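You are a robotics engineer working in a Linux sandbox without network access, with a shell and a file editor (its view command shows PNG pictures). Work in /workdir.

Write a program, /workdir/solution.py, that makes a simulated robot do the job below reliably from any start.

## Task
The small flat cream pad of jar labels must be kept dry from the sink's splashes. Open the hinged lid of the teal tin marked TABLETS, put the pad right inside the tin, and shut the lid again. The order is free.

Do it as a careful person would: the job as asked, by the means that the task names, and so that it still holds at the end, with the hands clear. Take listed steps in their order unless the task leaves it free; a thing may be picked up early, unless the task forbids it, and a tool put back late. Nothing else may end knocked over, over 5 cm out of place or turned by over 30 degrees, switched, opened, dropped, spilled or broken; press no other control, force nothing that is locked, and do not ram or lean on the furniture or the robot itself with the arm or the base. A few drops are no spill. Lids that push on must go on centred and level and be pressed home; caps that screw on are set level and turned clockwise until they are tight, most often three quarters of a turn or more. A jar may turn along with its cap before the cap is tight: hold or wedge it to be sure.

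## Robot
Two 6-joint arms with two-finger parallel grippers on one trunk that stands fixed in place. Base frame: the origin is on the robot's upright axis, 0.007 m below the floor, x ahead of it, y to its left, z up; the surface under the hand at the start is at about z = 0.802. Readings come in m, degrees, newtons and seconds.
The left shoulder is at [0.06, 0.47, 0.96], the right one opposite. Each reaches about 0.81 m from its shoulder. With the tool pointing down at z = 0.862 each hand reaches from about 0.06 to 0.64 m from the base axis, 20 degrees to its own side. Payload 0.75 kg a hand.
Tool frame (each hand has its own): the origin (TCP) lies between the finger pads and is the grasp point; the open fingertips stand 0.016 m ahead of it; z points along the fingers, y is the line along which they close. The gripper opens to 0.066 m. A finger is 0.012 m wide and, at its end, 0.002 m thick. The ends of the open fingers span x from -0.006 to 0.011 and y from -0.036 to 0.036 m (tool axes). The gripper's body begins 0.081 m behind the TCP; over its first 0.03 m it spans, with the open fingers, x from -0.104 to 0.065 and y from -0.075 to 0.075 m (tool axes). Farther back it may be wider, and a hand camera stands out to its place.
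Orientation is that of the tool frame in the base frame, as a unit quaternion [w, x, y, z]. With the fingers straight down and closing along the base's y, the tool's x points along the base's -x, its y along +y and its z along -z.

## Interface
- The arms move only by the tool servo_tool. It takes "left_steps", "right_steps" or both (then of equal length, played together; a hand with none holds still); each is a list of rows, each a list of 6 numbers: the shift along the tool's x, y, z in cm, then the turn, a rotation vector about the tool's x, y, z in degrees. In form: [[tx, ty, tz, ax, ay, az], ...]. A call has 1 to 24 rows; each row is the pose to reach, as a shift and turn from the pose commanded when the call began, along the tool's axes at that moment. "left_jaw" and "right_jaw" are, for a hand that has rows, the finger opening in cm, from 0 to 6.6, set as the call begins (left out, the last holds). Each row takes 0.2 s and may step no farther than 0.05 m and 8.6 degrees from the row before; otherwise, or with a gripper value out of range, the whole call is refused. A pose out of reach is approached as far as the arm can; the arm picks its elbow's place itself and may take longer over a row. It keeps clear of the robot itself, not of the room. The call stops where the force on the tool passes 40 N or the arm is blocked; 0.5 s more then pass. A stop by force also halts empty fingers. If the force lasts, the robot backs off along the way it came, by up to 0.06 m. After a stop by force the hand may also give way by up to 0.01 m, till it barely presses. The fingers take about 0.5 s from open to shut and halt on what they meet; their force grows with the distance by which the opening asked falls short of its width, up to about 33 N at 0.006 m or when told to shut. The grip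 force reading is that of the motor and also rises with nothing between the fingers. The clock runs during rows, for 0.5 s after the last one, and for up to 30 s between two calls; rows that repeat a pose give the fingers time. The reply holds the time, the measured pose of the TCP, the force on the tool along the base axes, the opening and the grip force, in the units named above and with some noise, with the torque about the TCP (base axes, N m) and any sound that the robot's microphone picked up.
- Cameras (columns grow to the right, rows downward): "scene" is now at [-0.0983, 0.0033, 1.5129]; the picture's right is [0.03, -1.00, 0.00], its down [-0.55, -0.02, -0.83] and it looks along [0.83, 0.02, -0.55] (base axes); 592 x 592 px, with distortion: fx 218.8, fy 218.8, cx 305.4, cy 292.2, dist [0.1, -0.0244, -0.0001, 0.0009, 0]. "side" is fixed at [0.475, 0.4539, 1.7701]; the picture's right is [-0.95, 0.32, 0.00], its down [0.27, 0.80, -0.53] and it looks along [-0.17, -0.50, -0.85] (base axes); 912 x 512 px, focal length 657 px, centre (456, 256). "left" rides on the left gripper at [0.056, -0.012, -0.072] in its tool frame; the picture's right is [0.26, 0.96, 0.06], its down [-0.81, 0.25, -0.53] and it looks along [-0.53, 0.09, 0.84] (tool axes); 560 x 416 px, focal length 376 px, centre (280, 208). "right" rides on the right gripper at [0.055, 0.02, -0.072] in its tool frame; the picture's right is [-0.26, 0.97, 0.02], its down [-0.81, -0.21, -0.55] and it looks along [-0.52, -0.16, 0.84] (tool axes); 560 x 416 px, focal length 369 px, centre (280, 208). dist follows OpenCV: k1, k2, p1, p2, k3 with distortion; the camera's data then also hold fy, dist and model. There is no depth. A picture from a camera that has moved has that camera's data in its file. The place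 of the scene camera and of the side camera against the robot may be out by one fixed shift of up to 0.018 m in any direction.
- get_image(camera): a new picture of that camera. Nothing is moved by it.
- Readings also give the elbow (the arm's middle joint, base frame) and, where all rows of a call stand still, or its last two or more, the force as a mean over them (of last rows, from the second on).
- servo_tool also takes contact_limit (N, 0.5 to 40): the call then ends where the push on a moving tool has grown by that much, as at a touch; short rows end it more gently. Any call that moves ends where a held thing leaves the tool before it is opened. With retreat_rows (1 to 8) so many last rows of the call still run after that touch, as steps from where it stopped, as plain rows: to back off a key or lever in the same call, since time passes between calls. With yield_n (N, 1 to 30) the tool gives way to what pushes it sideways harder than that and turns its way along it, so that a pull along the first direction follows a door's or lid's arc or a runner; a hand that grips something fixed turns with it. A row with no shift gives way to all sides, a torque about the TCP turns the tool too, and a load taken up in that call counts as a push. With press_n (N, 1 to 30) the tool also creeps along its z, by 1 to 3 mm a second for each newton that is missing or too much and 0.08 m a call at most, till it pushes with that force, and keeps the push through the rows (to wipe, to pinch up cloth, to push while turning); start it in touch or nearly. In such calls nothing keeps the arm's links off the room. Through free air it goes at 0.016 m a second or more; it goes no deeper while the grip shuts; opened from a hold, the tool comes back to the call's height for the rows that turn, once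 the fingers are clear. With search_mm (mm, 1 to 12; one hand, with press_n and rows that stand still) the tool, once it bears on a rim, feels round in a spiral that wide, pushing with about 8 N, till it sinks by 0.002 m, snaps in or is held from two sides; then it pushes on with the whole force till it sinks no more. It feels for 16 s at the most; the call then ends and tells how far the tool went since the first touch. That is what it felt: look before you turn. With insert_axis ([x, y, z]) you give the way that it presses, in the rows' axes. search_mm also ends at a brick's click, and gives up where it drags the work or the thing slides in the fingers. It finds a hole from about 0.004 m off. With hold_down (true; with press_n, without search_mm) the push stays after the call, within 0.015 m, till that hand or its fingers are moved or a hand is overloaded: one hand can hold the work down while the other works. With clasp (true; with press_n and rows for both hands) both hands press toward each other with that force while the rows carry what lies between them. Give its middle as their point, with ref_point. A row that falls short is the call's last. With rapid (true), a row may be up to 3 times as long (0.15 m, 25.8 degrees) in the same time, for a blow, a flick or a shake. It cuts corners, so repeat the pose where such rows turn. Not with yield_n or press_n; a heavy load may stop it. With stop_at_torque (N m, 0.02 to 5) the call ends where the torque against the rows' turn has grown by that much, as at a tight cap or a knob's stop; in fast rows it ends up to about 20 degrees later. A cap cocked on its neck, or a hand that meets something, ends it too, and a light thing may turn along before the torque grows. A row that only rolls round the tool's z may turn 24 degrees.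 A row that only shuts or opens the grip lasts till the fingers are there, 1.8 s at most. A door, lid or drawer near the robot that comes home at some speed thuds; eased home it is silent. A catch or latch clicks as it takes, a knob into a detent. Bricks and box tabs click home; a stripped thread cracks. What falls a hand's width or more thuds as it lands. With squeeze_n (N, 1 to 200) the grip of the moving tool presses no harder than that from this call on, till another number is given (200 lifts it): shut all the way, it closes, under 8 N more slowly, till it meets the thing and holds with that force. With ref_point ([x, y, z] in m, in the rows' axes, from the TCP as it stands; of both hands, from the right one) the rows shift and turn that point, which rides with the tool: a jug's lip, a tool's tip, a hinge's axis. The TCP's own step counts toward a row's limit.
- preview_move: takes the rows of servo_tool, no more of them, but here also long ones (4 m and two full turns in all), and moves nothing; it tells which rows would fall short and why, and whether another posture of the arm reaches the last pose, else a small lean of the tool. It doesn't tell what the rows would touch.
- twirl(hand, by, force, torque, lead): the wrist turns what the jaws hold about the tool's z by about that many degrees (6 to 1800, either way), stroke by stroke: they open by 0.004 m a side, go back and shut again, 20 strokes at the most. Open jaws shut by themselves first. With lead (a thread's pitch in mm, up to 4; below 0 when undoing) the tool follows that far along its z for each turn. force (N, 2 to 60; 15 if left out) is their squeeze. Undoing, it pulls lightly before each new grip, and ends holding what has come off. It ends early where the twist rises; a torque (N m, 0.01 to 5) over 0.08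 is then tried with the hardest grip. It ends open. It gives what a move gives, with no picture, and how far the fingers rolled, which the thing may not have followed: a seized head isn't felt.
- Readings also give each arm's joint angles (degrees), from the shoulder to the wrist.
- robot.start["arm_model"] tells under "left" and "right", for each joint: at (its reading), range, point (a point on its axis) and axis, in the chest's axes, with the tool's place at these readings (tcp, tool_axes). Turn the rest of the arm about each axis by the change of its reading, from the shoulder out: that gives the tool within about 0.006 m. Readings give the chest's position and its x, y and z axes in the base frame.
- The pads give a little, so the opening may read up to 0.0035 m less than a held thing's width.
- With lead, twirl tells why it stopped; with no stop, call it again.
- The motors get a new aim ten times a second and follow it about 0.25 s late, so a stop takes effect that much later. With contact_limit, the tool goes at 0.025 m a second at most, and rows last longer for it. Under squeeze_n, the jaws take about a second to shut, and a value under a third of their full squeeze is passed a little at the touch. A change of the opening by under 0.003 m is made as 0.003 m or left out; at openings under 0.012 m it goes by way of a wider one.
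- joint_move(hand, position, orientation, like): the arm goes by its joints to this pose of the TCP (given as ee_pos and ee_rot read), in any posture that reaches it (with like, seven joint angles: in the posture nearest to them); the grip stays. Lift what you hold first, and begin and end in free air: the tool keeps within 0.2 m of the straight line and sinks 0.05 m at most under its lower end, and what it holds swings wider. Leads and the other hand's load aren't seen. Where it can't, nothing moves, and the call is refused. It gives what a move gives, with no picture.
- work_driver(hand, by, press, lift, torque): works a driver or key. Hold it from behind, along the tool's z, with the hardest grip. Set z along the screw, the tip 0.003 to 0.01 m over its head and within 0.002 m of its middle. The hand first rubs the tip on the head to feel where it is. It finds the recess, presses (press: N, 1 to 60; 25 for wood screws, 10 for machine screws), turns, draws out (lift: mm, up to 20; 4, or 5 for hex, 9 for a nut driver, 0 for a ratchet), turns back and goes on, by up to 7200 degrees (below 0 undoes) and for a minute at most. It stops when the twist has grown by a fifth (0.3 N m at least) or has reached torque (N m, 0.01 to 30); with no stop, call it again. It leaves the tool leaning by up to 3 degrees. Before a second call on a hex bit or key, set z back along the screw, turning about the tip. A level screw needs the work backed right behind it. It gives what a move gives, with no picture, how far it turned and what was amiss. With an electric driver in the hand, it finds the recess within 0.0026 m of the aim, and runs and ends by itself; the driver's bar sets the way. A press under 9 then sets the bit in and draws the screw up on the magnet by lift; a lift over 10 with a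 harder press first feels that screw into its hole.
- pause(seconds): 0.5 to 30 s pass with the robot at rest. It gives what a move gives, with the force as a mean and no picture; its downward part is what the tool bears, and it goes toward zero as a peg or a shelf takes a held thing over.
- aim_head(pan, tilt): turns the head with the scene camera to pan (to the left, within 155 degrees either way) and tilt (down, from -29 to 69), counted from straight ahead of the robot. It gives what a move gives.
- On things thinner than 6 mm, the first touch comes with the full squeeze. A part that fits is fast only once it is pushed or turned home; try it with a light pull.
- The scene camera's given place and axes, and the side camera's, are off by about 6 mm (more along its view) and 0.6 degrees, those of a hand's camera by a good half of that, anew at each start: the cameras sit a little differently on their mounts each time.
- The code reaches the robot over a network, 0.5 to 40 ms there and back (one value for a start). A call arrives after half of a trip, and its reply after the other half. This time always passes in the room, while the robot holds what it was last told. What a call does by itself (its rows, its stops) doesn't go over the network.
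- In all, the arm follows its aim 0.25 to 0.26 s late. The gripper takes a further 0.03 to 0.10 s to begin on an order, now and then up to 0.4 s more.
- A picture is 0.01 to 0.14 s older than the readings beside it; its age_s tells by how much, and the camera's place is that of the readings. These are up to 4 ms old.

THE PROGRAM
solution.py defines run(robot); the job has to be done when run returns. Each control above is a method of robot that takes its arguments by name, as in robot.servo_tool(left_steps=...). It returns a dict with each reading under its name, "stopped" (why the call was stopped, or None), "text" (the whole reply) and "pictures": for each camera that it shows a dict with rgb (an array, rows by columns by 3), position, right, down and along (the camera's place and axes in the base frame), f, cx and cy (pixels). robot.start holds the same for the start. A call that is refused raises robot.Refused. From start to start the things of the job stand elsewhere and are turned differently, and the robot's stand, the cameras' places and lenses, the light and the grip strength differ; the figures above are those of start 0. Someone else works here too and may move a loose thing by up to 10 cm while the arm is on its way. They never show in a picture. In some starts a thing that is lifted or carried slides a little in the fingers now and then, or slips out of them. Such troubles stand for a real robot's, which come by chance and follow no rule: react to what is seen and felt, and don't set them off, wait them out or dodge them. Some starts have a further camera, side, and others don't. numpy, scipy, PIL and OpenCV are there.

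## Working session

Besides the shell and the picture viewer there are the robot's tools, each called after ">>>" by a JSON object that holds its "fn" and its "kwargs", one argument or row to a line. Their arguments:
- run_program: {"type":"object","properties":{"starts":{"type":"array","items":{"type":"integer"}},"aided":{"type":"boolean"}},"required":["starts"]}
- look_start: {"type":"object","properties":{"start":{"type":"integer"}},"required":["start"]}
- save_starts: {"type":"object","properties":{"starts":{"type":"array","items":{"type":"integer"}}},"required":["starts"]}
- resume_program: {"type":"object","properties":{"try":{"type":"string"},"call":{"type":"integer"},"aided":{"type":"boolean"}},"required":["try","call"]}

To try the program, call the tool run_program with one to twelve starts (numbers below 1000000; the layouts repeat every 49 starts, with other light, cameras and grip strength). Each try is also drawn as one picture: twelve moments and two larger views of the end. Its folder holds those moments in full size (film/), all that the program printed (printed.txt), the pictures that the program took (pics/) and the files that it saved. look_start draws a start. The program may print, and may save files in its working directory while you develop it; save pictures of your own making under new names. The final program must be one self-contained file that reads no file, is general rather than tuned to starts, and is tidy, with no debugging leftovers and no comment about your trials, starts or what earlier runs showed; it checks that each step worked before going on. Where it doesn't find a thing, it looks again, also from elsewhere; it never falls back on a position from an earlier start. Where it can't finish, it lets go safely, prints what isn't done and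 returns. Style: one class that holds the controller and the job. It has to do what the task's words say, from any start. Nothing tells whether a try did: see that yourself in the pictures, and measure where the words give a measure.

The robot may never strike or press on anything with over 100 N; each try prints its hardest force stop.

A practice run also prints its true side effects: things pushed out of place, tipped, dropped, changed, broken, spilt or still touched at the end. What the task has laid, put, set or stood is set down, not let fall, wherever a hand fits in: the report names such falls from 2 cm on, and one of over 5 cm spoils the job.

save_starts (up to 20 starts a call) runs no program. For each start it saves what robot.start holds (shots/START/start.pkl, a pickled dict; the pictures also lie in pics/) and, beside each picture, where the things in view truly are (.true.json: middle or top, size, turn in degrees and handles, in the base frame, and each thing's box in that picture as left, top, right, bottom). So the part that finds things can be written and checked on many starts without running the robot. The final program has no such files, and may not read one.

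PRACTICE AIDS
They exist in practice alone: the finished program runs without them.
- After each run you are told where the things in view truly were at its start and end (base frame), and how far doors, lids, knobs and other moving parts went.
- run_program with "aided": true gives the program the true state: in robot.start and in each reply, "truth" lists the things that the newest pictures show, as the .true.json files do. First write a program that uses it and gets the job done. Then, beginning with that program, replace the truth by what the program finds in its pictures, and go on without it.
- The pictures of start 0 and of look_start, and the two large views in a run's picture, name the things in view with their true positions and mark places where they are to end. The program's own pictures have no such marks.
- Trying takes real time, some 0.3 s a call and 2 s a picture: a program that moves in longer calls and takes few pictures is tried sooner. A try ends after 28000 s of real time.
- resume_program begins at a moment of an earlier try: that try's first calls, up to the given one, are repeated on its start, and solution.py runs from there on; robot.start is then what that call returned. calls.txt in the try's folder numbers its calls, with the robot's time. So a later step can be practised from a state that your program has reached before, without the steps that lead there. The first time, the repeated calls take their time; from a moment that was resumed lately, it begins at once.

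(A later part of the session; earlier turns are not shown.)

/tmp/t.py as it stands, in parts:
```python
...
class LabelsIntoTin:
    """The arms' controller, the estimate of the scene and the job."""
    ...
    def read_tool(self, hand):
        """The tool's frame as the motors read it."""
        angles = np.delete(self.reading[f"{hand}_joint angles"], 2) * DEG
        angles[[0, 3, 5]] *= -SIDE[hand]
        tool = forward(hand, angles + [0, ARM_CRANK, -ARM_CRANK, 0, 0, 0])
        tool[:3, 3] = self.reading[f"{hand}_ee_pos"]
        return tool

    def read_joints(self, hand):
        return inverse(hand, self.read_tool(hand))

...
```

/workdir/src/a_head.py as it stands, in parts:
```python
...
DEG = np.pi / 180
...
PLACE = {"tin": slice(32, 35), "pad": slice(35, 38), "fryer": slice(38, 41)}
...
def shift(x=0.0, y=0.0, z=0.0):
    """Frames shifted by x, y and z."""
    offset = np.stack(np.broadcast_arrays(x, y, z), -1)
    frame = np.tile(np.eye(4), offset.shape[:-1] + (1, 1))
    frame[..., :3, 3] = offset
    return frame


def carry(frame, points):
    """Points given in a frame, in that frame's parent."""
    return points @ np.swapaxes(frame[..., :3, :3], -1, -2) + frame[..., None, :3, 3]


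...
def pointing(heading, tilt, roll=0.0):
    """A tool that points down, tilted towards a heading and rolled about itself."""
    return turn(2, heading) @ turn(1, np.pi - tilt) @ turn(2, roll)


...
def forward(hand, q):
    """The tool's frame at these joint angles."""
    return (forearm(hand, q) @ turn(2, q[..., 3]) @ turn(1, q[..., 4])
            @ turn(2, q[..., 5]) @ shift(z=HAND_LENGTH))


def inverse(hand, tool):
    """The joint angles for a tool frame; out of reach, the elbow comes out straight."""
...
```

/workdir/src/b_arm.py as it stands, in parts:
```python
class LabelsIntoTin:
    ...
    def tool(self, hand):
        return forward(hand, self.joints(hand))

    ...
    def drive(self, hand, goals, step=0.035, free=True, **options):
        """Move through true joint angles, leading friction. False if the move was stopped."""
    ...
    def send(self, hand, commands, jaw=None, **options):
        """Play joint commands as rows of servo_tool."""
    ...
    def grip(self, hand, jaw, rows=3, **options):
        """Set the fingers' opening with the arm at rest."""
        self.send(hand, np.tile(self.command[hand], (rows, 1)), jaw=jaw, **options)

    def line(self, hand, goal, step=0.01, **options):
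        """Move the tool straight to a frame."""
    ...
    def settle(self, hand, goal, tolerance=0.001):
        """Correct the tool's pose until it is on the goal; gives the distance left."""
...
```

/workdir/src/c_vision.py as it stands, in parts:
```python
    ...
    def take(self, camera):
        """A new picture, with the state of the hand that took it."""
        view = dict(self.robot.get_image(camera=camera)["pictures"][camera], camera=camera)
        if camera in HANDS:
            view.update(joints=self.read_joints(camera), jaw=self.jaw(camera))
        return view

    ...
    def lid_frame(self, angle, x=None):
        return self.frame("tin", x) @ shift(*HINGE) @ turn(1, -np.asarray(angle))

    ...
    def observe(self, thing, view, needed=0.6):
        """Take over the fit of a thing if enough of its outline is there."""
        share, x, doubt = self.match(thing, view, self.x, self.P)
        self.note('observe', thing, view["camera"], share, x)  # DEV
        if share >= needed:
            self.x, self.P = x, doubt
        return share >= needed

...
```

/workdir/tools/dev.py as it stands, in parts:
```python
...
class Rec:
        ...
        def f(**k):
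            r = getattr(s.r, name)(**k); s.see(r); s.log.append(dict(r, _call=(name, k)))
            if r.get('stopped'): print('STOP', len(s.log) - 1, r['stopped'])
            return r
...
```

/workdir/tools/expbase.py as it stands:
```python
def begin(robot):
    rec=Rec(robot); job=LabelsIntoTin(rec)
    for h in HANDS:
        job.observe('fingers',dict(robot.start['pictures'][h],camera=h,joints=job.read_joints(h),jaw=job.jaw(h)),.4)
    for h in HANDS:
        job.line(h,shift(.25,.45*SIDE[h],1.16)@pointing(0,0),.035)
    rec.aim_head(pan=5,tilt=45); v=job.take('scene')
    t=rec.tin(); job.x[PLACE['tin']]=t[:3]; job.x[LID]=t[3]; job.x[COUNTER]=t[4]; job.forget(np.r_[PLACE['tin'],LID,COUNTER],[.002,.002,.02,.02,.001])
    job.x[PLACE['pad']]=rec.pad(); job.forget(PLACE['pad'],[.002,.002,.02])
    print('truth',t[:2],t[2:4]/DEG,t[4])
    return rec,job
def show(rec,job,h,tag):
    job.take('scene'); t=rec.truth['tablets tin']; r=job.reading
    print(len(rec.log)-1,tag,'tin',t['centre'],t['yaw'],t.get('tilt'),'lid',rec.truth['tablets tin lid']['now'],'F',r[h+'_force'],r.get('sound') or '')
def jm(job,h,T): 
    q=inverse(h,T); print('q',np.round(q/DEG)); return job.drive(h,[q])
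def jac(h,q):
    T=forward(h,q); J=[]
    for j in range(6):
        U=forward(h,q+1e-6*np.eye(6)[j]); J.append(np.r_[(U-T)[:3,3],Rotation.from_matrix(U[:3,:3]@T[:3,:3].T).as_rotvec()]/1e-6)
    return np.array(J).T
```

>>> {"fn": "run_program", "kwargs": {
  "starts": [37],
  "aided": true
}}

```text
start 37: the program ran to its end; ended at 39 s after 30 calls; force stops 2, the hardest at 49 N; side effects: none; picture: runs/010_start37/film.png
truly, at the start (base frame, m): tablets tin lid middle [0.393, -0.035, 0.97], turned to -0.0 degrees (shut 0.0, open 100.0); pad of jar labels middle [0.374, 0.172, 0.92], turned 18.0 degrees; tablets tin middle [0.394, -0.035, 0.942], turned -88.0 degrees; left fryer dial middle [0.573, 0.226, 1.164], turned to 0.0 degrees (shut 0.0, open 240.0); left fryer drawer middle [0.615, 0.227, 0.994], slid to 0.0 (shut 0.0, open 0.2); washing-up bowl middle [0.515, -0.716, 0.881], turned -87.0 degrees
truly, at the end (base frame, m): tablets tin lid middle [0.393, -0.035, 0.97], turned to -0.0 degrees (shut 0.0, open 100.0); pad of jar labels middle [0.374, 0.172, 0.92], turned 18.0 degrees; tablets tin middle [0.394, -0.035, 0.942], turned -88.0 degrees; left fryer drawer middle [0.615, 0.227, 0.994], slid to 0.0 (shut 0.0, open 0.2); left fryer dial middle [0.573, 0.226, 1.164], turned to 0.0 degrees (shut 0.0, open 240.0); right fryer drawer middle [0.621, 0.052, 0.994], slid to 0.0 (shut 0.0, open 0.2); right fryer dial middle [0.579, 0.051, 1.164], turned to 0.0 degrees (shut 0.0, open 240.0); air fryer middle [0.711, 0.143, 1.069], turned -88.0 degrees
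truly, parts that move: tablets tin lid turns from 0 (shut) to 100 (open) degrees: -0 at the start, -0 to -0 on the way, -0 at the end; left fryer dial turns from 0 (shut) to 240 (open) degrees: 0 at the start, 0 to 0 on the way, 0 at the end; left fryer drawer slides from 0 (shut) to 200 (open) mm: 0 at the start, 0 to 0 on the way, 0 at the end; right fryer drawer slides from 0 (shut) to 200 (open) mm: 0 at the start, 0 to 0 on the way, 0 at the end; right fryer dial turns from 0 (shut) to 240 (open) degrees: 0 at the start, 0 to 0 on the way, 0 at the end
assed its limit at 49 N (the readings are from after the stop); the commanded pose is now the measured one
[0, 0, -10] F [-3.8, 1.5, -2.5] T [-0.13, -0.36, -0.06] dp [0.4 1.4 0.2] e [-0.28  1.56  0.3   0.12 -0.96 -0.27]
[0, 0, -15] F [0.0, 0.8, 7.1] T [0.28, 0.32, -0.04] dp [1.9 0.2 0.2] e [-0.26  2.    0.78  0.19 -1.38 -0.23]
[0, 0, -20] F [-5.2, 2.6, 23.3] T [0.4, 0.72, 0.02] dp [ 2.4  0.  -0.1] e [-0.27  2.59  1.1   0.19 -1.99 -0.33]
[0, 0, -25] F [-12.7, 9.2, 36.0] T [0.49, 1.07, -0.01] dp [ 2.5  0.2 -0.1] e [-0.32  3.45  1.1   0.2  -2.25 -0.37]
STOP 16 stopped in row 3 (left hand): the force on the tool passed its limit at 44 N (the readings are from after the stop); the commanded pose is now the measured one
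[5, 0, -25] F [1.9, -0.3, 2.6] T [0.13, 0.45, 0.03] dp [2.4 0.5 0.3] e [ 0.16  4.28  0.22 -0.14 -2.19  0.44]
[10, 0, -25] F [-11.7, 4.6, 0.7] T [0.24, 0.22, -0.06] dp [4.7 0.7 0.5] e [ 0.47  4.7  -0.28 -0.53 -2.11  0.85]
[0, 0, -25] F [14.2, -6.3, 3.3] T [0.13, 0.3, 0.0] dp [ 3.4 -0.3  0. ] e [-0.07  3.45  1.   -0.53 -1.75  0.5 ]
[-10, 0, -25] F [15.6, -6.5, 3.5] T [0.04, 0.09, 0.0] dp [-6.9 -0.2  0.2] e [-0.01  3.7   0.87 -0.69 -1.68  0.66]
[0, 0, -25] F [-12.7, 5.1, -1.6] T [-0.12, -0.29, -0.06] dp [-4.   0.8  0.4] e [ 0.22  4.67 -0.15 -0.09 -2.03  0.32]
[0, 5, -25] F [-3.7, -3.5, -2.0] T [-0.09, -0.27, 0.01] dp [-3.2  1.5  0.2] e [ 0.64  4.17  0.39  0.23 -2.04  0.49]
[0, 10, -25] F [5.4, -10.5, 0.6] T [-0.12, -0.26, 0.0] dp [-1.9  4.1  0.2] e [ 0.76  3.78  0.83  0.55 -2.08  0.36]
[0, 20, -25] F [11.0, -11.6, 4.4] T [0.12, 0.17, -0.01] dp [-0.2 13.   0.2] e [ 0.83  3.55  1.11  0.46 -1.97  0.6 ]
[0, 0, -25] F [-10.2, 7.5, -2.4] T [-0.19, -0.18, 0.05] dp [-2.9  1.4  1. ] e [ 0.01  4.62  0.05  0.02 -2.16  0.21]
[0, -10, -25] F [-10.1, 8.0, -2.2] T [-0.15, -0.07, 0.04] dp [-3.4 -7.8  0.8] e [ 0.01  4.7  -0.2  -0.09 -2.01  0.3 ]
[0, -20, -25] F [-9.0, 8.2, -2.7] T [-0.22, -0.19, 0.03] dp [ -4.1 -18.6   0.3] e [ 0.3   4.59 -0.29 -0.36 -1.89  0.63]
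[0, 0, -25] F [11.2, -11.3, 2.8] T [0.15, 0.11, -0.04] dp [-0.9 -5.6  0. ] e [ 0.78  3.56  0.95  0.14 -2.01  0.76]
[0, 0, -10] F [1.9, -1.9, -10.8] T [-0.3, -0.3, 0.07] dp [-5.  -0.2  4.5] e [ 0.39  2.64  0.11  0.08 -1.95  0.53]
[0, 0, 0] F [0.7, -1.1, -10.2] T [-0.29, -0.29, 0.04] dp [-5.6  0.4 14.8] e [ 0.39  2.64  0.2   0.   -2.13  0.49]
[0, 0, 30] F [2.0, -2.2, -11.2] T [-0.2, -0.3, 0.03] dp [-6.1  1.2 44.8] e [ 0.32  2.44  0.35  0.06 -1.99  0.43]
[-29.8259   4.2563 114.1573  -0.1858  41.0863   0.3648]
```

```bash
cd /workdir; head -12 runs/010_start37/printed.txt; python3 -c "
import pickle
L=pickle.load(open('/workdir/runs/010_start37/log.pkl','rb'))
for r in L[1:13]:
  if 'left_force' in r: print(r['_call'][0],len(r['_call'][1].get('left_steps',[])),r['left_ee_pos'],r['left_force'],r['left_joint angles'],r['stopped'])"
```

```text
0 fingers/left 0.79 mount [-1.4  1.  -2.2]
0 fingers/right 0.99 mount [-2.4  2.3  7.7]
truth [ 0.394 -0.035] [-178.   -0.] 0.917
q [-30.  -1. 103.   0.  57.  -0.]
[0, 0, 0] F [-0.9, -0.5, 19.5] T [0.44, 0.55, -0.06] dp [0.  0.1 0. ] e [-0.02  0.06 -0.09  0.01  0.13 -0.02]
[0, 0, -5] F [-6.0, 4.1, 29.8] T [0.42, 0.84, 0.01] dp [ 0.1  0.1 -0.1] e [-0.03  0.74  0.14  0.   -0.37 -0.02]
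STOP 12 stopped in row 3 (left hand): the force on the tool passed its limit at 49 N (the readings are from after the stop); the commanded pose is now the measured one
[0, 0, -10] F [-3.8, 1.5, -2.5] T [-0.13, -0.36, -0.06] dp [0.4 1.4 0.2] e [-0.28  1.56  0.3   0.12 -0.96 -0.27]
[0, 0, -15] F [0.0, 0.8, 7.1] T [0.28, 0.32, -0.04] dp [1.9 0.2 0.2] e [-0.26  2.    0.78  0.19 -1.38 -0.23]
[0, 0, -20] F [-5.2, 2.6, 23.3] T [0.4, 0.72, 0.02] dp [ 2.4  0.  -0.1] e [-0.27  2.59  1.1   0.19 -1.99 -0.33]
[0, 0, -25] F [-12.7, 9.2, 36.0] T [0.49, 1.07, -0.01] dp [ 2.5  0.2 -0.1] e [-0.32  3.45  1.1   0.2  -2.25 -0.37]
STOP 16 stopped in row 3 (left hand): the force on the tool passed its limit at 44 N (the readings are from after the stop); the commanded pose is now the measured one
servo_tool 3 [0.2518, 0.4496, 1.1585] [10.6, 0.0, 8.6] [5.9, -27.8, 0.0, 97.3, 0.1, 110.7, 6.1] None
servo_tool 0 [0.2515, 0.4493, 1.1584] [11.9, 0.8, 8.9] [6.0, -27.8, 0.0, 97.3, 0.1, 110.8, 6.1] None
aim_head 0 [0.2515, 0.4493, 1.1584] [10.8, 0.3, 8.3] [6.0, -27.8, 0.0, 97.3, 0.1, 110.8, 6.1] None
servo_tool 3 [0.2503, 0.4483, 1.1582] [9.6, -3.1, 10.1] [6.2, -28.0, 0.0, 97.5, 0.3, 110.9, 6.4] None
servo_tool 8 [0.3681, 0.2964, 1.0132] [0.9, 0.4, 7.2] [29.8, -12.3, 0.0, 114.6, -0.8, 58.3, -0.2] None
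servo_tool 8 [0.3663, 0.2878, 0.9444] [2.0, 1.0, 7.7] [30.7, -7.7, 0.0, 124.1, 0.2, 43.6, 0.9] None
servo_tool 1 [0.3685, 0.2911, 0.9428] [0.8, -0.9, 7.4] [30.2, -7.6, 0.0, 124.4, -0.4, 42.9, 0.1] None
servo_tool 4 [0.3691, 0.2923, 0.9352] [-0.6, -0.9, 19.8] [29.8, -7.0, 0.0, 125.5, 0.2, 41.0, -0.4] None
servo_tool 2 [0.3691, 0.2924, 0.9352] [-0.9, -0.5, 19.5] [29.8, -7.0, 0.0, 125.5, 0.2, 40.9, -0.4] None
servo_tool 3 [0.3692, 0.2924, 0.9351] [-6.0, 4.1, 29.8] [29.8, -7.2, 0.0, 125.9, 0.2, 40.3, -0.4] None
servo_tool 3 [0.3695, 0.2937, 0.9354] [-3.8, 1.5, -2.5] [29.6, -7.5, 0.0, 126.2, 0.3, 39.9, -0.6] stopped in row 3 (left hand): the force on the tool passed its limit at 49 N (the readings are from after the stop); the commanded pose is now the measured one
```

```bash
cd /workdir; cat > /tmp/e.py <<'EOF'
def run(robot):
    rec,job=begin(robot)
    try:
        g='left'; h='right'
        yaw=job.x[PLACE['tin']][2]
        Rg=pointing(-55*DEG,35*DEG,0)
        tips=np.array([[-.0016,0,.016],[.0084,0,.016]]); tip=tips[np.argmin(carry(Rg,tips)[:,2])]
        def hold(up,fw=0): return shift(*carry(job.lid_frame(0),np.array([[.007+fw,-.04,.0053+up]]))[0])@Rg@shift(*-tip)
        R=pointing(yaw+np.pi+70*DEG,58*DEG,-90*DEG)
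        sg=-np.sign(R[2,1]); jaw=0.03
        fp=np.array([.0034,sg*jaw/2,.005])
        def pose(a,drop=0,back=0,r=.125):
            c=carry(job.lid_frame(a),np.array([[r,.015,.001-drop]]))[0]
            return shift(*c)@R@shift(*-fp)@shift(z=-back)
        job.grip(h,jaw); job.grip(g,.03)
        jm(job,g,shift(z=.08)@hold(0)@shift(z=-.05)); job.observe('tin',job.take(g),.4)
        jm(job,h,shift(z=.05)@pose(0,.004,.08)); job.observe('tin',job.take(h),.4)
        job.grip(g,0); job.line(g,hold(.012)); job.settle(g,hold(.012)); job.observe('tin',job.take(g),.4); job.settle(g,hold(.008))
        job.line(h,pose(0,.004,.03)); job.settle(h,pose(0,.004,.03)); job.observe('tin',job.take(h),.4); job.settle(h,pose(0,.004,.03))
        job.drive(g,[inverse(g,hold(.004))],.003); f0=np.array(job.reading[g+'_force']); print('f0',f0)
        d=(hold(-.002,.0008)-hold(0))[:3,3]
        for i in range(8):
            job.send(g,inverse(g,shift(*d)@forward(g,job.command[g]))[None]); f=job.reading[g+'_force']-f0
            print('press',f,((job.tool(g)-hold(0))[:3,3]*1000).round(1))
            if f[2]>17: break
        job.line(h,pose(0,.004),.005); show(rec,job,h,'under')
        job.line(h,pose(0,0),.003,free=False)
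        for i in range(8):
            job.send(h,inverse(h,shift(z=.0025)@forward(h,job.command[h]))[None]); print('  tool',((job.tool(h)-pose(0))[:3,3]*1000).round(1),'hold',job.reading[g+'_force']-f0,((job.tool(g)-hold(0))[:3,3]*1000).round(1),end=' '); show(rec,job,h,i)
        job.take(h); job.take(g)
        job.line(g,hold(.05)); job.line(h,pose(8*DEG,.008,.06)); show(rec,job,h,'off')
    finally: pickle.dump(rec.log,open('log.pkl','wb'))
EOF
cat src/a_head.py src/b_arm.py src/c_vision.py tools/dev.py tools/expbase.py /tmp/e.py > solution.py
```

```text
(no output)
```

>>> {"fn": "run_program", "kwargs": {
  "starts": [37,11],
  "aided": true
}}

```text
start 37: the program ran to its end; ended at 111 s after 70 calls; force stops 0; side effects: none; picture: runs/011_start37/film.png
truly, at the start (base frame, m): tablets tin lid middle [0.393, -0.035, 0.97], turned to -0.0 degrees (shut 0.0, open 100.0); pad of jar labels middle [0.374, 0.172, 0.92], turned 18.0 degrees; tablets tin middle [0.394, -0.035, 0.942], turned -88.0 degrees; left fryer dial middle [0.573, 0.226, 1.164], turned to 0.0 degrees (shut 0.0, open 240.0); left fryer drawer middle [0.615, 0.227, 0.994], slid to 0.0 (shut 0.0, open 0.2); washing-up bowl middle [0.515, -0.716, 0.881], turned -87.0 degrees
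truly, at the end (base frame, m): tablets tin lid middle [0.395, -0.027, 0.97], turned to -0.0 degrees (shut 0.0, open 100.0); pad of jar labels middle [0.374, 0.172, 0.92], turned 18.0 degrees; tablets tin middle [0.396, -0.027, 0.942], turned -93.0 degrees; right fryer dial middle [0.579, 0.051, 1.164], turned to 0.0 degrees (shut 0.0, open 240.0); right fryer drawer middle [0.621, 0.052, 0.994], slid to 0.0 (shut 0.0, open 0.2); left fryer dial middle [0.573, 0.226, 1.164], turned to 0.0 degrees (shut 0.0, open 240.0); left fryer drawer middle [0.615, 0.227, 0.994], slid to 0.0 (shut 0.0, open 0.2); air fryer middle [0.711, 0.143, 1.069], turned -88.0 degrees
truly, parts that move: tablets tin lid turns from 0 (shut) to 100 (open) degrees: -0 at the start, -0 to 0.1 on the way, -0 at the end; left fryer dial turns from 0 (shut) to 240 (open) degrees: 0 at the start, 0 to 0 on the way, 0 at the end; left fryer drawer slides from 0 (shut) to 200 (open) mm: 0 at the start, 0 to 0 on the way, 0 at the end; right fryer dial turns from 0 (shut) to 240 (open) degrees: 0 at the start, 0 to 0 on the way, 0 at the end; right fryer drawer slides from 0 (shut) to 200 (open) mm: 0 at the start, 0 to 0 on the way, 0 at the end
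0 fingers/left 0.79 mount [-1.4  1.  -2.2]
0 fingers/right 0.99 mount [-2.4  2.3  7.7]
truth [ 0.394 -0.035] [-178.   -0.] 0.917
q [-49.  32.  48.  -4.  66.   6.]
8 tin/left 0.91 at 0.394 -0.035 -178 z0 0.917 lid 0.0 rel [ 0.5 -3.6 -1. ] dq [ 0.3  0.   0.   0.3 -0.1 -0.8]
q [  46.   -2.  109.   53.   28. -154.]
11 tin/right 0.68 at 0.394 -0.035 -178 z0 0.917 lid 0.2 rel [ 2.7 -6.6 -1.4] dq [ 0.1  0.2  0.4 -0.4  0.4 -0.9]
18 tin/left 0.92 at 0.394 -0.035 -178 z0 0.917 lid 0.3 rel [ 2.4  4.2 -5.3] dq [-0.3  0.6 -0.2  0.8 -0.9 -1.4]
29 tin/right 0.98 at 0.394 -0.035 -178 z0 0.917 lid 0.2 rel [0.9 1.4 1. ] dq [ 0.1 -0.1  0.4 -0.8  0.7 -0.4]
f0 [ 2.2 -3.6  6.7]
press [1.1 1.3 0.2] [-0.1  1.8 -0.8]
press [ 2.7 -2.2  3.5] [ 0.4  1.4 -0.9]
press [ 4.5 -4.7  6.6] [ 1.2  0.9 -1.1]
press [ 5.7 -5.   8.2] [ 1.2  0.8 -1. ]
press [ 7.5 -5.6  8.8] [ 1.2  0.8 -1. ]
press [ 8.1 -4.7  8.9] [ 1.2  0.8 -1.1]
press [ 6.1 -4.2 10.5] [ 1.2  0.8 -1.1]
press [ 8.  -7.2 10. ] [ 1.2  1.  -1.1]
41 under tin [0.394, -0.036, 0.942] -88.0 0 lid -0.0 F [-5.9, -11.4, 2.3] 
  tool [-0.7  0.1 -1.1] hold [ 8.4 -6.8  9.5] [ 1.2  0.9 -1.1] 44 0 tin [0.394, -0.036, 0.942] -88.0 0 lid 0.0 F [0.9, -0.2, -8.8] 
  tool [-0.6  0.2 -0.8] hold [ 9.4 -7.1 11.1] [ 1.2  0.9 -1.1] 46 1 tin [0.394, -0.036, 0.942] -88.0 0 lid 0.0 F [0.6, -0.9, -9.0] 
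  tool [-0.3  0.5 -0.4] hold [ 9.6 -6.5  9.5] [ 1.3  0.9 -1. ] 48 2 tin [0.394, -0.036, 0.942] -88.0 0 lid 0.0 F [-0.5, -1.5, -9.9] 
  tool [-0.1  0.7  0.7] hold [10.4 -6.7  9.1] [ 1.6  1.2 -1. ] 50 3 tin [0.394, -0.036, 0.942] -88.0 1 lid 0.1 F [0.9, 1.1, -8.4] 
  tool [-0.2  0.7  2.8] hold [ 9.5 -7.   8.4] [ 2.1  1.3 -0.9] 52 4 tin [0.394, -0.036, 0.943] -88.0 2 lid 0.1 F [3.2, 5.3, -8.3] 
  tool [-0.   0.7  3.5] hold [ 9.8 -7.6  8.2] [ 2.2  1.1 -0.9] 54 5 tin [0.394, -0.035, 0.943] -88.0 2 lid 0.1 F [5.0, 5.0, -7.0] 
  tool [-0.2  0.4  3.7] hold [ 9.6 -7.1  8.8] [ 2.2  1.1 -0.9] 56 6 tin [0.394, -0.035, 0.944] -88.0 2 lid 0.1 F [2.4, 2.3, -11.1] 
  tool [-0.3  0.6  5.5] hold [ 9.8 -6.4  8.5] [ 2.5  1.2 -0.9] 58 7 tin [0.394, -0.035, 0.944] -88.0 3 lid 0.1 F [2.4, 4.0, -10.1] 
70 off tin [0.396, -0.027, 0.942] -93.0 0 lid -0.0 F [5.0, 6.9, -1.2]

start 11: the program ran to its end; ended at 122 s after 72 calls; force stops 3, the hardest at 40 N; side effects: fryer right is still touched; picture: runs/011_start11/film.png
truly, at the start (base frame, m): tablets tin lid middle [0.446, -0.017, 0.954], turned to -0.0 degrees (shut 0.0, open 100.0); pad of jar labels middle [0.451, 0.171, 0.903], turned -103.0 degrees; tablets tin middle [0.447, -0.018, 0.925], turned -100.0 degrees; left fryer dial middle [0.574, 0.242, 1.148], turned to 0.0 degrees (shut 0.0, open 240.0); right fryer dial middle [0.573, 0.067, 1.148], turned to 0.0 degrees (shut 0.0, open 240.0); left fryer drawer middle [0.616, 0.242, 0.977], slid to 0.0 (shut 0.0, open 0.2); right fryer drawer middle [0.615, 0.067, 0.977], slid to -0.0 (shut 0.0, open 0.2); air fryer middle [0.709, 0.153, 1.053], turned -90.0 degrees; washing-up bowl middle [0.493, -0.69, 0.864], turned -90.0 degrees; tap spout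 middle [0.735, -0.549, 1.217], turned to 35.0 degrees (shut -40.0, open 40.0)
truly, at the end (base frame, m): tablets tin lid middle [0.452, -0.018, 0.954], turned to -0.0 degrees (shut 0.0, open 100.0); pad of jar labels middle [0.451, 0.171, 0.903], turned -103.0 degrees; tablets tin middle [0.453, -0.018, 0.925], turned -102.0 degrees; right fryer drawer middle [0.615, 0.067, 0.977], slid to 0.0001 (shut 0.0, open 0.2); right fryer dial middle [0.573, 0.067, 1.148], turned to 0.0 degrees (shut 0.0, open 240.0); left fryer drawer middle [0.616, 0.242, 0.977], slid to 0.0 (shut 0.0, open 0.2); left fryer dial middle [0.574, 0.242, 1.148], turned to 0.0 degrees (shut 0.0, open 240.0); air fryer middle [0.709, 0.153, 1.053], turned -90.0 degrees
truly, parts that move: tablets tin lid turns from 0 (shut) to 100 (open) degrees: -0 at the start, -0 to -0 on the way, -0 at the end; left fryer dial turns from 0 (shut) to 240 (open) degrees: 0 at the start, 0 to 0 on the way, 0 at the end; right fryer dial turns from 0 (shut) to 240 (open) degrees: 0 at the start, 0 to 0 on the way, 0 at the end; left fryer drawer slides from 0 (shut) to 200 (open) mm: 0 at the start, 0 to 0 on the way, 0 at the end; right fryer drawer slides from 0 (shut) to 200 (open) mm: -0 at the start, -0 to 0.7 on the way, 0.1 at the end; tap spout turns from -40 (shut) to 40 (open) degrees: 35 at the start, 35 to 35 on the way, 35 at the end
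0 z0 0.900 lid -0.0
q [  51.    7.  103.   31.   14. -124.]
11 tin/right 0.84 at 0.447 -0.018 -190 z0 0.900 lid -0.5 rel [-5.  -8.6 -0.9] dq [-0.2  0.3  0.6 -0.8  0.1 -1.6]
STOP 14 stopped in row 4 (left hand): the force on the tool passed its limit at 40 N (the readings are from after the stop); the commanded pose is now the measured one
15 tin/left 0.95 at 0.447 -0.018 -190 z0 0.900 lid -0.4 rel [8.2 5.6 1.5] dq [-0.1 -0.2 -0.2 -0.6 -0.5 -1.6]
STOP 17 stopped in row 3 (left hand): the force on the tool passed its limit at 40 N (the readings are from after the stop); the commanded pose is now the measured one
29 tin/right 0.79 at 0.447 -0.018 -190 z0 0.900 lid -1.7 rel [-3.2  7.4 -1.4] dq [-1.3  0.5 -0.2 -0.2  1.7 -2.5]
STOP 33 stopped in row 15 (left hand): the force on the tool passed its limit at 40 N (the readings are from after the stop); the commanded pose is now the measured one
f0 [ 4.7 -5.   2.9]
press [ 11.9 -12.9   8.6] [-0.5 -9.1 53.1]
press [ 13.5 -12.5   8.7] [-0.4 -9.2 53.2]
press [ 16.1 -16.3  10.2] [-0.5 -9.1 53.4]
press [ 17.9 -15.9  10.6] [-0.7 -9.2 53.5]
press [ 18.  -16.6  11.7] [-0.8 -9.2 53.6]
press [ 19.1 -16.9  12.1] [-1.  -8.9 53.9]
press [ 19.1 -16.7  13. ] [-1.  -8.9 54. ]
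press [ 19.2 -17.3  14. ] [-2.1 -8.1 54.1]
43 under tin [0.447, -0.017, 0.925] -101.0 0 lid 0.0 F [-5.8, -12.9, 5.3] 
  tool [-0.5 -0.1 -1.7] hold [ 18.1 -16.7  13.6] [-2.2 -8.1 54.1] 46 0 tin [0.447, -0.017, 0.925] -101.0 0 lid 0.0 F [-6.9, -9.5, 4.1] 
  tool [-0.5 -0.1 -1.8] hold [ 18.1 -17.1  13.4] [-2.2 -8.1 54.1] 48 1 tin [0.447, -0.017, 0.925] -101.0 0 lid 0.0 F [-3.2, -7.6, 2.0] 
  tool [-0.5 -0.2 -1.9] hold [ 17.9 -16.4  13.8] [-2.2 -8.1 54.1] 50 2 tin [0.447, -0.017, 0.925] -101.0 0 lid 0.0 F [-3.2, -5.6, 1.1] 
  tool [-0.5 -0.2 -1.9] hold [ 17.6 -16.8  13.4] [-2.2 -8.1 54.1] 52 3 tin [0.447, -0.017, 0.925] -101.0 0 lid 0.0 F [-3.9, -6.6, 1.6] 
  tool [-0.5 -0.2 -1.8] hold [ 19.4 -16.1  12.7] [-2.2 -8.1 54.1] 54 4 tin [0.447, -0.017, 0.925] -101.0 0 lid 0.0 F [-1.2, -2.6, -0.8] 
  tool [-0.4 -0.1 -1.7] hold [ 17.2 -17.1  12.7] [-2.2 -8.1 54.1] 56 5 tin [0.447, -0.017, 0.925] -101.0 0 lid 0.0 F [-1.6, -0.6, -0.6] 
  tool [-0.3  0.  -1.5] hold [ 18.1 -15.8  12.3] [-2.3 -8.1 54.1] 58 6 tin [0.447, -0.017, 0.926] -101.0 0 lid 0.0 F [2.1, 1.3, -1.4] 
  tool [-0.4  0.  -1.5] hold [ 18.1 -17.3  12.7] [-2.3 -8.1 54.1] 60 7 tin [0.447, -0.017, 0.926] -101.0 0 lid 0.0 F [4.8, 4.4, -4.8] 
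72 off tin [0.453, -0.018, 0.925] -102.0 0 lid -0.0 F [9.3, 12.8, -3.4]
```

```bash
cd /workdir; python3 -c "
import pickle,numpy as np
L=pickle.load(open('/workdir/runs/011_start37/log.pkl','rb'))
for i,r in enumerate(L):
  if i>26 and 'left_force' in r:
    k=r['_call'][1]; h='left' if 'left_steps' in k else 'right'
    print(i,r['time_s'],h,len(k[h+'_steps']),np.round(k[h+'_steps'][-1],2),r[h+'_ee_pos'],r[h+'_force'],r[h+'_joint angles'],r[h+'_gripper_width'])
print(L[35]['text'][:200])"
```

```text
27 60.1 right 1 [ 0.    0.03  0.05 -0.03  0.04  2.49] [0.3228, -0.0711, 1.0027] [-4.8, -9.7, 0.5] [48.9, -0.4, 0.0, 121.5, 84.3, 18.7, 174.5] 0.0299
28 60.9 right 1 [-0.47  0.67 -0.14 -0.85 -0.7  -0.2 ] [0.3207, -0.0714, 1.0003] [3.0, 3.9, 1.9] [49.1, -0.4, 0.0, 121.7, 83.9, 18.7, 175.0] 0.0299
30 61.6 right 1 [ 0.18 -0.02  0.3   0.06  0.36  0.62] [0.3205, -0.0709, 0.9987] [-2.8, -3.8, 2.8] [49.1, -0.1, 0.0, 121.7, 84.6, 18.7, 174.5] 0.0299
31 62.6 left 2 [ 1.56  0.02  2.46  0.36  2.41 -0.19] [0.4403, 0.0133, 0.9972] [2.2, -3.6, 6.7] [48.9, 26.0, 0.0, 72.0, 5.4, 47.9, -9.2] 0.0
32 63.3 left 1 [ 0.15 -0.06  0.14  0.    0.    0.  ] [0.4397, 0.014, 0.9941] [3.3, -2.3, 6.9] [48.9, 26.0, 0.0, 72.5, 5.4, 47.5, -9.2] 0.0
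33 64.0 left 1 [ 0.15 -0.06  0.14  0.   -0.    0.  ] [0.4402, 0.0136, 0.994] [4.9, -5.8, 10.2] [48.9, 26.0, 0.0, 72.6, 5.4, 47.2, -9.2] 0.0
34 64.7 left 1 [ 0.15 -0.06  0.14 -0.    0.   -0.  ] [0.441, 0.0131, 0.9938] [6.7, -8.3, 13.3] [48.9, 26.0, 0.0, 72.9, 5.4, 46.6, -9.2] 0.0
35 65.4 left 1 [ 0.15 -0.06  0.14 -0.   -0.    0.  ] [0.4411, 0.013, 0.9938] [7.9, -8.6, 14.9] [48.9, 25.9, 0.0, 73.2, 5.4, 46.3, -9.2] 0.0
36 66.1 left 1 [ 0.15 -0.06  0.14 -0.   -0.   -0.  ] [0.4411, 0.0131, 0.9938] [9.7, -9.2, 15.5] [48.9, 25.7, 0.0, 73.5, 5.4, 45.8, -9.2] 0.0
37 66.8 left 1 [ 0.15 -0.06  0.14  0.    0.    0.  ] [0.4411, 0.0131, 0.9937] [10.3, -8.3, 15.6] [48.9, 25.5, 0.0, 73.9, 5.4, 45.2, -9.2] 0.0
38 67.5 left 1 [ 0.15 -0.06  0.14 -0.   -0.    0.  ] [0.4411, 0.0131, 0.9937] [8.3, -7.8, 17.2] [48.9, 25.4, 0.0, 74.2, 5.4, 44.9, -9.2] 0.0
39 68.3 left 1 [ 0.15 -0.06  0.14  0.    0.   -0.  ] [0.4411, 0.0133, 0.9937] [10.2, -10.8, 16.7] [48.9, 25.2, 0.0, 74.7, 5.4, 44.2, -9.2] 0.0
40 70.0 right 6 [ 0.03 -0.25  2.98  0.21  0.13 -0.64] [0.3277, -0.0482, 0.9815] [-5.9, -11.4, 2.3] [50.8, 5.4, 0.0, 118.2, 90.3, 17.3, 169.3] 0.0299
42 71.1 right 3 [-0.06 -1.8  -1.08  1.78  0.47 -0.88] [0.3279, -0.0463, 0.9856] [0.9, -2.0, -6.8] [51.0, 5.2, 0.0, 117.7, 88.6, 16.9, 170.7] 0.0302
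43 71.8 right 1 [ 0.   -0.22 -0.12 -0.   -0.   -0.  ] [0.3278, -0.0466, 0.9858] [0.9, -0.2, -8.8] [51.0, 5.1, 0.0, 117.5, 86.7, 16.9, 172.6] 0.0302
45 72.5 right 1 [ 0.   -0.22 -0.12 -0.    0.   -0.  ] [0.3279, -0.0464, 0.9861] [0.6, -0.9, -9.0] [51.1, 5.1, 0.0, 117.4, 85.7, 16.9, 173.7] 0.0306
47 73.3 right 1 [ 0.   -0.22 -0.12 -0.   -0.   -0.  ] [0.3282, -0.0461, 0.9866] [-0.5, -1.5, -9.9] [51.1, 5.1, 0.0, 117.2, 84.3, 16.8, 175.2] 0.0306
49 74.1 right 1 [ 0.   -0.22 -0.12 -0.   -0.   -0.  ] [0.3284, -0.0459, 0.9877] [0.9, 1.1, -8.4] [51.1, 5.0, 0.0, 117.0, 83.7, 16.8, 175.8] 0.031
51 74.9 right 1 [ 0.   -0.22 -0.12  0.    0.    0.  ] [0.3283, -0.0459, 0.9898] [3.2, 5.3, -8.3] [51.1, 4.8, 0.0, 117.0, 83.9, 16.8, 175.6] 0.031
53 75.6 right 1 [ 0.   -0.22 -0.12 -0.    0.    0.  ] [0.3285, -0.0459, 0.9905] [5.0, 5.0, -7.0] [51.1, 4.7, 0.0, 117.0, 84.4, 16.8, 175.2] 0.031
55 76.4 right 1 [ 0.   -0.22 -0.12 -0.    0.   -0.  ] [0.3283, -0.0462, 0.9907] [2.4, 2.3, -11.1] [51.1, 4.7, 0.0, 117.0, 83.8, 16.8, 175.7] 0.0306
57 77.1 right 1 [ 0.   -0.22 -0.12 -0.   -0.    0.  ] [0.3282, -0.046, 0.9925] [2.4, 4.0, -10.1] [51.1, 4.5, 0.0, 117.0, 83.8, 16.8, 175.6] 0.031
61 79.0 left 7 [-4.48  0.06 -5.42  0.   -0.85  0.57] [0.4398, 0.0111, 1.0452] [-13.9, 17.6, -7.4] [49.0, 25.4, 0.0, 63.8, 4.8, 56.4, -8.2] 0.0
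62 79.8 right 24 [-7.0000e-02  7.1000e-01  2.4000e-01 -3.0000e-02 -1.1000e-01 -1.6088e+02] [0.3289, -0.0447, 0.9999] [6.0, 8.3, -5.1] [51.1, 4.0, 0.0, 117.0, 87.3, 16.9, 175.1] 0.0302
63 80.5 right 24 [-3.0000e-01 -7.7000e-01 -5.0000e-02 -0.0000e+00 -4.5000e-01  1.4534e+02] [0.3293, -0.0438, 1.0018] [9.0, 11.1, -2.9] [51.1, 4.0, 0.0, 117.4, 92.6, 16.9, 174.5] 0.0302
64 85.8 right 24 [ 3.00e-02  2.00e-02 -9.70e-01  1.30e-01 -4.00e-02 -5.99e+01] [0.3263, -0.0505, 1.0035] [9.4, 10.7, -5.8] [50.7, 2.6, 0.0, 118.5, 90.0, 17.4, 118.0] 0.0302
65 91.1 right 24 [-2.00e-02  3.00e-02 -9.70e-01  9.00e-02  4.00e-02 -5.99e+01] [0.3236, -0.0587, 1.0141] [9.0, 13.2, -1.8] [50.0, 0.3, 0.0, 119.8, 89.7, 18.1, 57.9] 0.0299
66 96.4 right 24 [-2.00e-02  1.00e-02 -9.70e-01  7.00e-02  5.00e-02 -5.99e+01] [0.3212, -0.0666, 1.0188] [9.6, 11.6, -3.0] [49.5, -1.5, 0.0, 120.9, 87.2, 18.7, 0.6] 0.0299
67 101.7 right 24 [-1.00e-02 -3.00e-02 -9.70e-01  5.00e-02  1.00e-01 -5.99e+01] [0.3178, -0.075, 1.0243] [9.6, 10.6, -1.6] [48.8, -3.5, 0.0, 122.0, 83.9, 19.6, -55.9] 0.0299
68 107.2 right 24 [-0.000e+00 -2.000e-02 -9.800e-01 -5.000e-02  1.500e-01 -5.989e+01] [0.3151, -0.0834, 1.0284] [6.7, 9.6, -2.9] [48.2, -5.3, 0.0, 123.1, 81.3, 20.0, -113.7] 0.0299
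69 111.3 right 18 [ 3.000e-02  2.000e-02 -7.300e-01 -1.400e-01  1.000e-01 -4.491e+01] [0.3129, -0.0904, 1.0314] [5.0, 6.9, -1.2] [47.7, -6.9, 0.0, 123.9, 79.2, 20.5, -157.2] 0.0299
time_s: 65.4
left_ee_pos: [0.4411, 0.013, 0.9938]
left_ee_rot: [0.266, 0.444, 0.844, -0.141]
left_force: [7.9, -8.6, 14.9]
left_torque: [0.5, 0.21, -0.07]
left_gripper_width: 0.0
left_grasp_force: 17.
```

View /workdir/runs/011_start37/film.png

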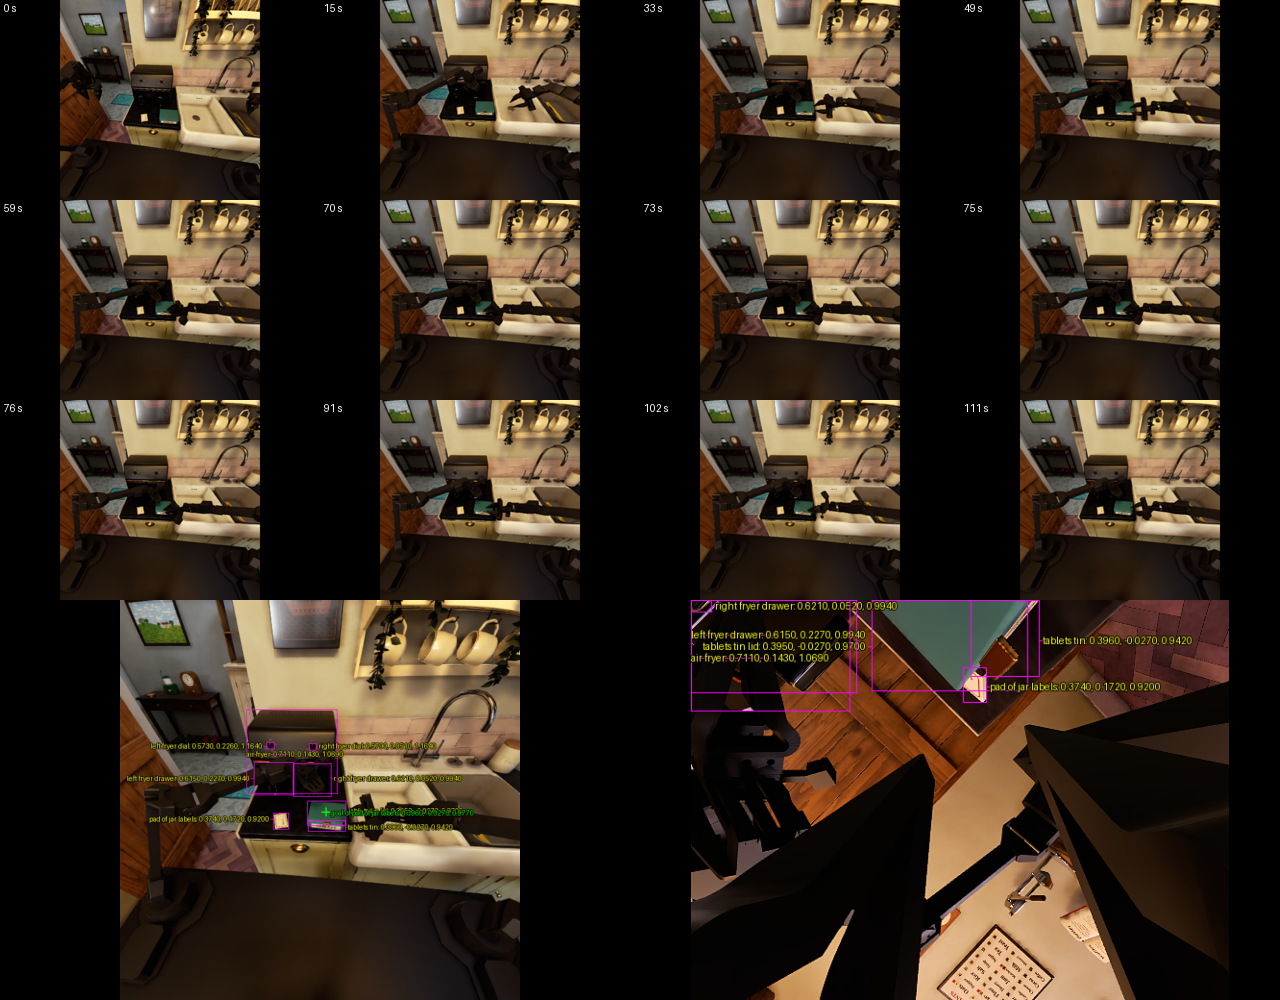

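```bash
cd /workdir; cat > /tmp/k.py <<'EOF'
class Fake:
    def __init__(s,L): s.start=L[0]; s.log=[0]
def series(d,h):
    L=pickle.load(open(d+'/log.pkl','rb')); job=LabelsIntoTin(Fake(L)); C=forward(h,job.command[h]); out=[]; seg=0
    for i,r in enumerate(L[1:],1):
        if 'left_force' not in r: continue
        job.reading=r; k=r['_call'][1]
        if h+'_steps' in k:
            row=np.array(k[h+'_steps'][-1]); D=shift(*row[:3]/100); D[:3,:3]=Rotation.from_rotvec(row[3:],degrees=True).as_matrix(); C=C@D
            if r['stopped']: C=job.read_tool(h); seg+=1
            q=job.read_joints(h)
            out.append((i,seg,q,inverse(h,C)-q,np.r_[r[h+'_force'],r[h+'_torque']]))
    return out
for d,h,a,b in(('runs/010_start37','left',8,30),('runs/011_start37','left',30,40),('runs/011_start11','left',34,43)):
    print(d)
    for i,seg,q,e,W in series(d,h):
        if a<=i<=b:
            J=jac(h,q); print(i,seg,'e',(e/DEG).round(2),'tau',(-J.T@W).round(2),'tauF',(-J[:3].T@W[:3]).round(2))
EOF
cat src/a_head.py src/b_arm.py src/c_vision.py tools/dev.py tools/expbase.py /tmp/k.py > /tmp/t.py; python3 /tmp/t.py
```

```text
runs/010_start37
8 0 e [ 0.28  0.42  0.35 -0.46 -0.41  0.39] tau [0.05 2.25 2.46 0.19 0.32 0.11] tauF [0.13 2.66 2.86 0.04 0.73 0.  ]
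9 0 e [-0.08  0.88  0.41 -0.39 -0.5  -0.29] tau [ 0.4   6.37  5.9   0.07  0.68 -0.04] tauF [0.38 7.06 6.59 0.15 1.37 0.  ]
10 0 e [-0.1   0.93  0.32 -0.38 -0.37 -0.31] tau [ 0.37  6.24  5.64 -0.    0.57 -0.09] tauF [0.31 6.94 6.34 0.12 1.27 0.  ]
11 0 e [-0.11  1.61  0.55 -0.39 -0.88 -0.31] tau [-0.21  9.51  6.66 -0.01 -0.15  0.03] tauF [-0.2  10.45  7.59 -0.06  0.78  0.  ]
12 1 e [0. 0. 0. 0. 0. 0.] tau [ 0.27 -0.61 -1.8  -0.02 -0.56 -0.08] tauF [ 0.21 -0.99 -2.17  0.07 -0.94  0.  ]
13 1 e [ 0.03  0.42  0.5   0.08 -0.42  0.04] tau [-0.21  2.12  1.85 -0.18  0.04 -0.07] tauF [-0.25  2.53  2.27 -0.08  0.46  0.  ]
14 1 e [ 0.02  0.98  0.84  0.08 -1.02 -0.05] tau [ 0.09  7.39  5.14  0.07 -0.14  0.03] tauF [0.11 8.21 5.96 0.05 0.68 0.  ]
15 1 e [-0.02  1.82  0.87  0.09 -1.28 -0.1 ] tau [-0.6  11.35  5.9  -0.11 -1.25  0.04] tauF [-0.61 12.52  7.07 -0.19 -0.08  0.  ]
16 2 e [0. 0. 0. 0. 0. 0.] tau [-0.27  0.52  1.02  0.03  0.08  0.07] tauF [-0.24  0.98  1.48 -0.08  0.53  0.  ]
17 2 e [ 0.32  0.44 -0.49 -0.43  0.05  0.44] tau [ 0.69 -0.36 -4.18  0.09 -2.55 -0.09] tauF [ 0.63 -0.05 -3.87  0.21 -2.24  0.  ]
18 2 e [-0.24 -0.85  0.77 -0.36  0.47  0.03] tau [-0.56  1.25  5.9  -0.17  2.77  0.01] tauF [-0.56  1.57  6.23 -0.2   3.1   0.  ]
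19 2 e [-0.22 -0.63  0.61 -0.44  0.62  0.14] tau [-0.81  1.54  6.62 -0.31  3.24  0.  ] tauF [-0.81  1.64  6.72 -0.32  3.34  0.  ]
20 2 e [ 0.05  0.37 -0.37  0.08  0.2  -0.14] tau [ 0.75 -0.58 -4.7   0.17 -2.31 -0.07] tauF [ 0.69 -0.89 -5.02  0.24 -2.62  0.  ]
21 2 e [ 0.5  -0.15  0.15  0.34  0.2   0.07] tau [ 1.71 -0.46 -0.89  0.55 -0.16 -0.02] tauF [ 1.72 -0.74 -1.17  0.59 -0.44  0.  ]
22 2 e [ 0.66 -0.54  0.57  0.6   0.18 -0.  ] tau [ 2.29  0.74  3.72  0.81  2.1  -0.01] tauF [2.29 0.45 3.44 0.83 1.81 0.  ]
23 2 e [ 0.81 -0.79  0.82  0.38  0.34  0.35] tau [ 1.78  1.7   6.27  0.68  2.87 -0.01] tauF [1.77 1.91 6.48 0.72 3.07 0.  ]
24 2 e [-0.17  0.32 -0.18  0.19  0.07 -0.26] tau [-0.55 -0.9  -4.71 -0.09 -2.25  0.07] tauF [-0.5  -1.15 -4.96 -0.18 -2.5   0.  ]
25 2 e [-0.24  0.42 -0.4   0.2   0.18 -0.26] tau [-0.61 -0.96 -4.83 -0.08 -2.39  0.07] tauF [-0.57 -1.09 -4.96 -0.17 -2.53  0.  ]
26 2 e [-0.01  0.35 -0.46  0.04  0.26 -0.02] tau [-0.76 -0.99 -4.6  -0.11 -2.15  0.06] tauF [-0.73 -1.27 -4.88 -0.2  -2.43  0.  ]
27 2 e [ 0.61 -0.75  0.72  0.31  0.22  0.3 ] tau [ 1.47  1.21  5.86  0.42  2.87 -0.06] tauF [1.43 1.39 6.03 0.5  3.05 0.  ]
28 2 e [ 0.2  -1.53 -0.25  0.22  0.27  0.08] tau [ 0.17 -3.34 -2.39  0.21  0.11  0.1 ] tauF [ 0.24 -3.75 -2.8   0.08 -0.3   0.  ]
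29 2 e [ 0.18 -1.44 -0.25  0.13  0.08  0.06] tau [ 0.17 -3.18 -2.73  0.19 -0.12  0.07] tauF [ 0.21 -3.57 -3.13  0.08 -0.52  0.  ]
30 2 e [ 0.06 -1.36 -0.33  0.15  0.19  0.02] tau [ 0.28 -3.62 -2.81  0.16  0.07  0.04] tauF [ 0.31 -3.98 -3.17  0.13 -0.29  0.  ]
runs/011_start37
31 0 e [ 0.24  0.01  0.25 -0.95 -0.35  0.32] tau [ 0.39  3.4   3.17  0.08  1.   -0.06] tauF [0.36 3.83 3.6  0.21 1.43 0.  ]
32 0 e [ 0.17  0.01  0.07 -0.93 -0.28  0.29] tau [-0.59  3.54  3.22 -0.09  1.   -0.03] tauF [-0.63  3.96  3.64 -0.04  1.43  0.  ]
33 0 e [ 0.09 -0.06  0.48 -0.92 -0.42  0.24] tau [ 0.04  5.31  5.27  0.04  1.9  -0.09] tauF [-0.03  5.8   5.76  0.17  2.39  0.  ]
34 0 e [ 0.   -0.13  0.83 -0.9  -0.4   0.21] tau [ 0.16  7.02  7.16  0.13  2.72 -0.09] tauF [0.1  7.55 7.69 0.26 3.25 0.  ]
35 0 e [-0.06 -0.14  1.19 -0.91 -0.66  0.2 ] tau [-0.26  7.95  8.04  0.    3.09 -0.12] tauF [-0.33  8.47  8.56  0.18  3.6   0.  ]
36 0 e [-0.13  0.06  1.11 -0.88 -0.38  0.14] tau [-0.88  8.32  8.72 -0.1   3.51 -0.1 ] tauF [-0.93  8.77  9.17  0.06  3.96  0.  ]
37 0 e [-0.19  0.24  1.03 -0.87 -0.09  0.11] tau [-1.47  8.4   8.74 -0.15  3.51 -0.06] tauF [-1.54  8.84  9.18 -0.09  3.95  0.  ]
38 0 e [-0.26  0.27  1.34 -0.88 -0.33  0.1 ] tau [-0.73  9.36  8.99 -0.04  3.35 -0.11] tauF [-0.82  9.85  9.48  0.09  3.84  0.  ]
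39 0 e [-0.33  0.48  1.22 -0.86 -0.03  0.06] tau [-0.49  9.    9.62  0.08  3.92 -0.06] tauF [-0.54  9.43 10.05  0.17  4.35  0.  ]
runs/011_start11
34 3 e [-0.04 -0.1   0.41 -0.02  0.08 -0.17] tau [ 0.2   5.24  8.2   0.18  4.64 -0.07] tauF [0.24 5.8  8.76 0.44 5.19 0.  ]
35 3 e [-0.07 -0.09  0.68 -0.06  0.11 -0.2 ] tau [-0.7   5.21  8.36 -0.02  4.76 -0.07] tauF [-0.67  5.81  8.96  0.23  5.35  0.  ]
36 3 e [-0.08  0.04  0.71 -0.12  0.35 -0.41] tau [-0.1   5.83  9.7   0.07  5.55 -0.22] tauF [-0.2   6.48 10.36  0.39  6.21  0.  ]
37 3 e [-0.11  0.16  0.74 -0.07  0.59 -0.6 ] tau [-1.09  5.95 10.01 -0.09  5.7  -0.18] tauF [-1.21  6.67 10.73  0.18  6.43  0.  ]
38 3 e [-0.14  0.16  1.05 -0.12  0.48 -0.73] tau [-0.78  6.54 10.53 -0.06  5.84 -0.25] tauF [-0.95  7.33 11.31  0.26  6.64  0.  ]
39 3 e [-0.18  0.3   1.13 -0.16  0.57 -0.78] tau [-1.1   6.72 10.89 -0.07  6.03 -0.25] tauF [-1.32  7.51 11.68  0.19  6.84  0.  ]
40 3 e [-0.2   0.36  1.28 -0.18  0.65 -0.86] tau [-1.11  7.23 11.23 -0.1   6.04 -0.31] tauF [-1.41  8.09 12.08  0.19  6.93  0.  ]
41 3 e [-0.23  0.74  0.93 -0.12  0.91 -1.15] tau [-0.9   7.8  11.79 -0.12  6.22 -0.38] tauF [-1.2   8.67 12.66  0.26  7.12  0.  ]
```

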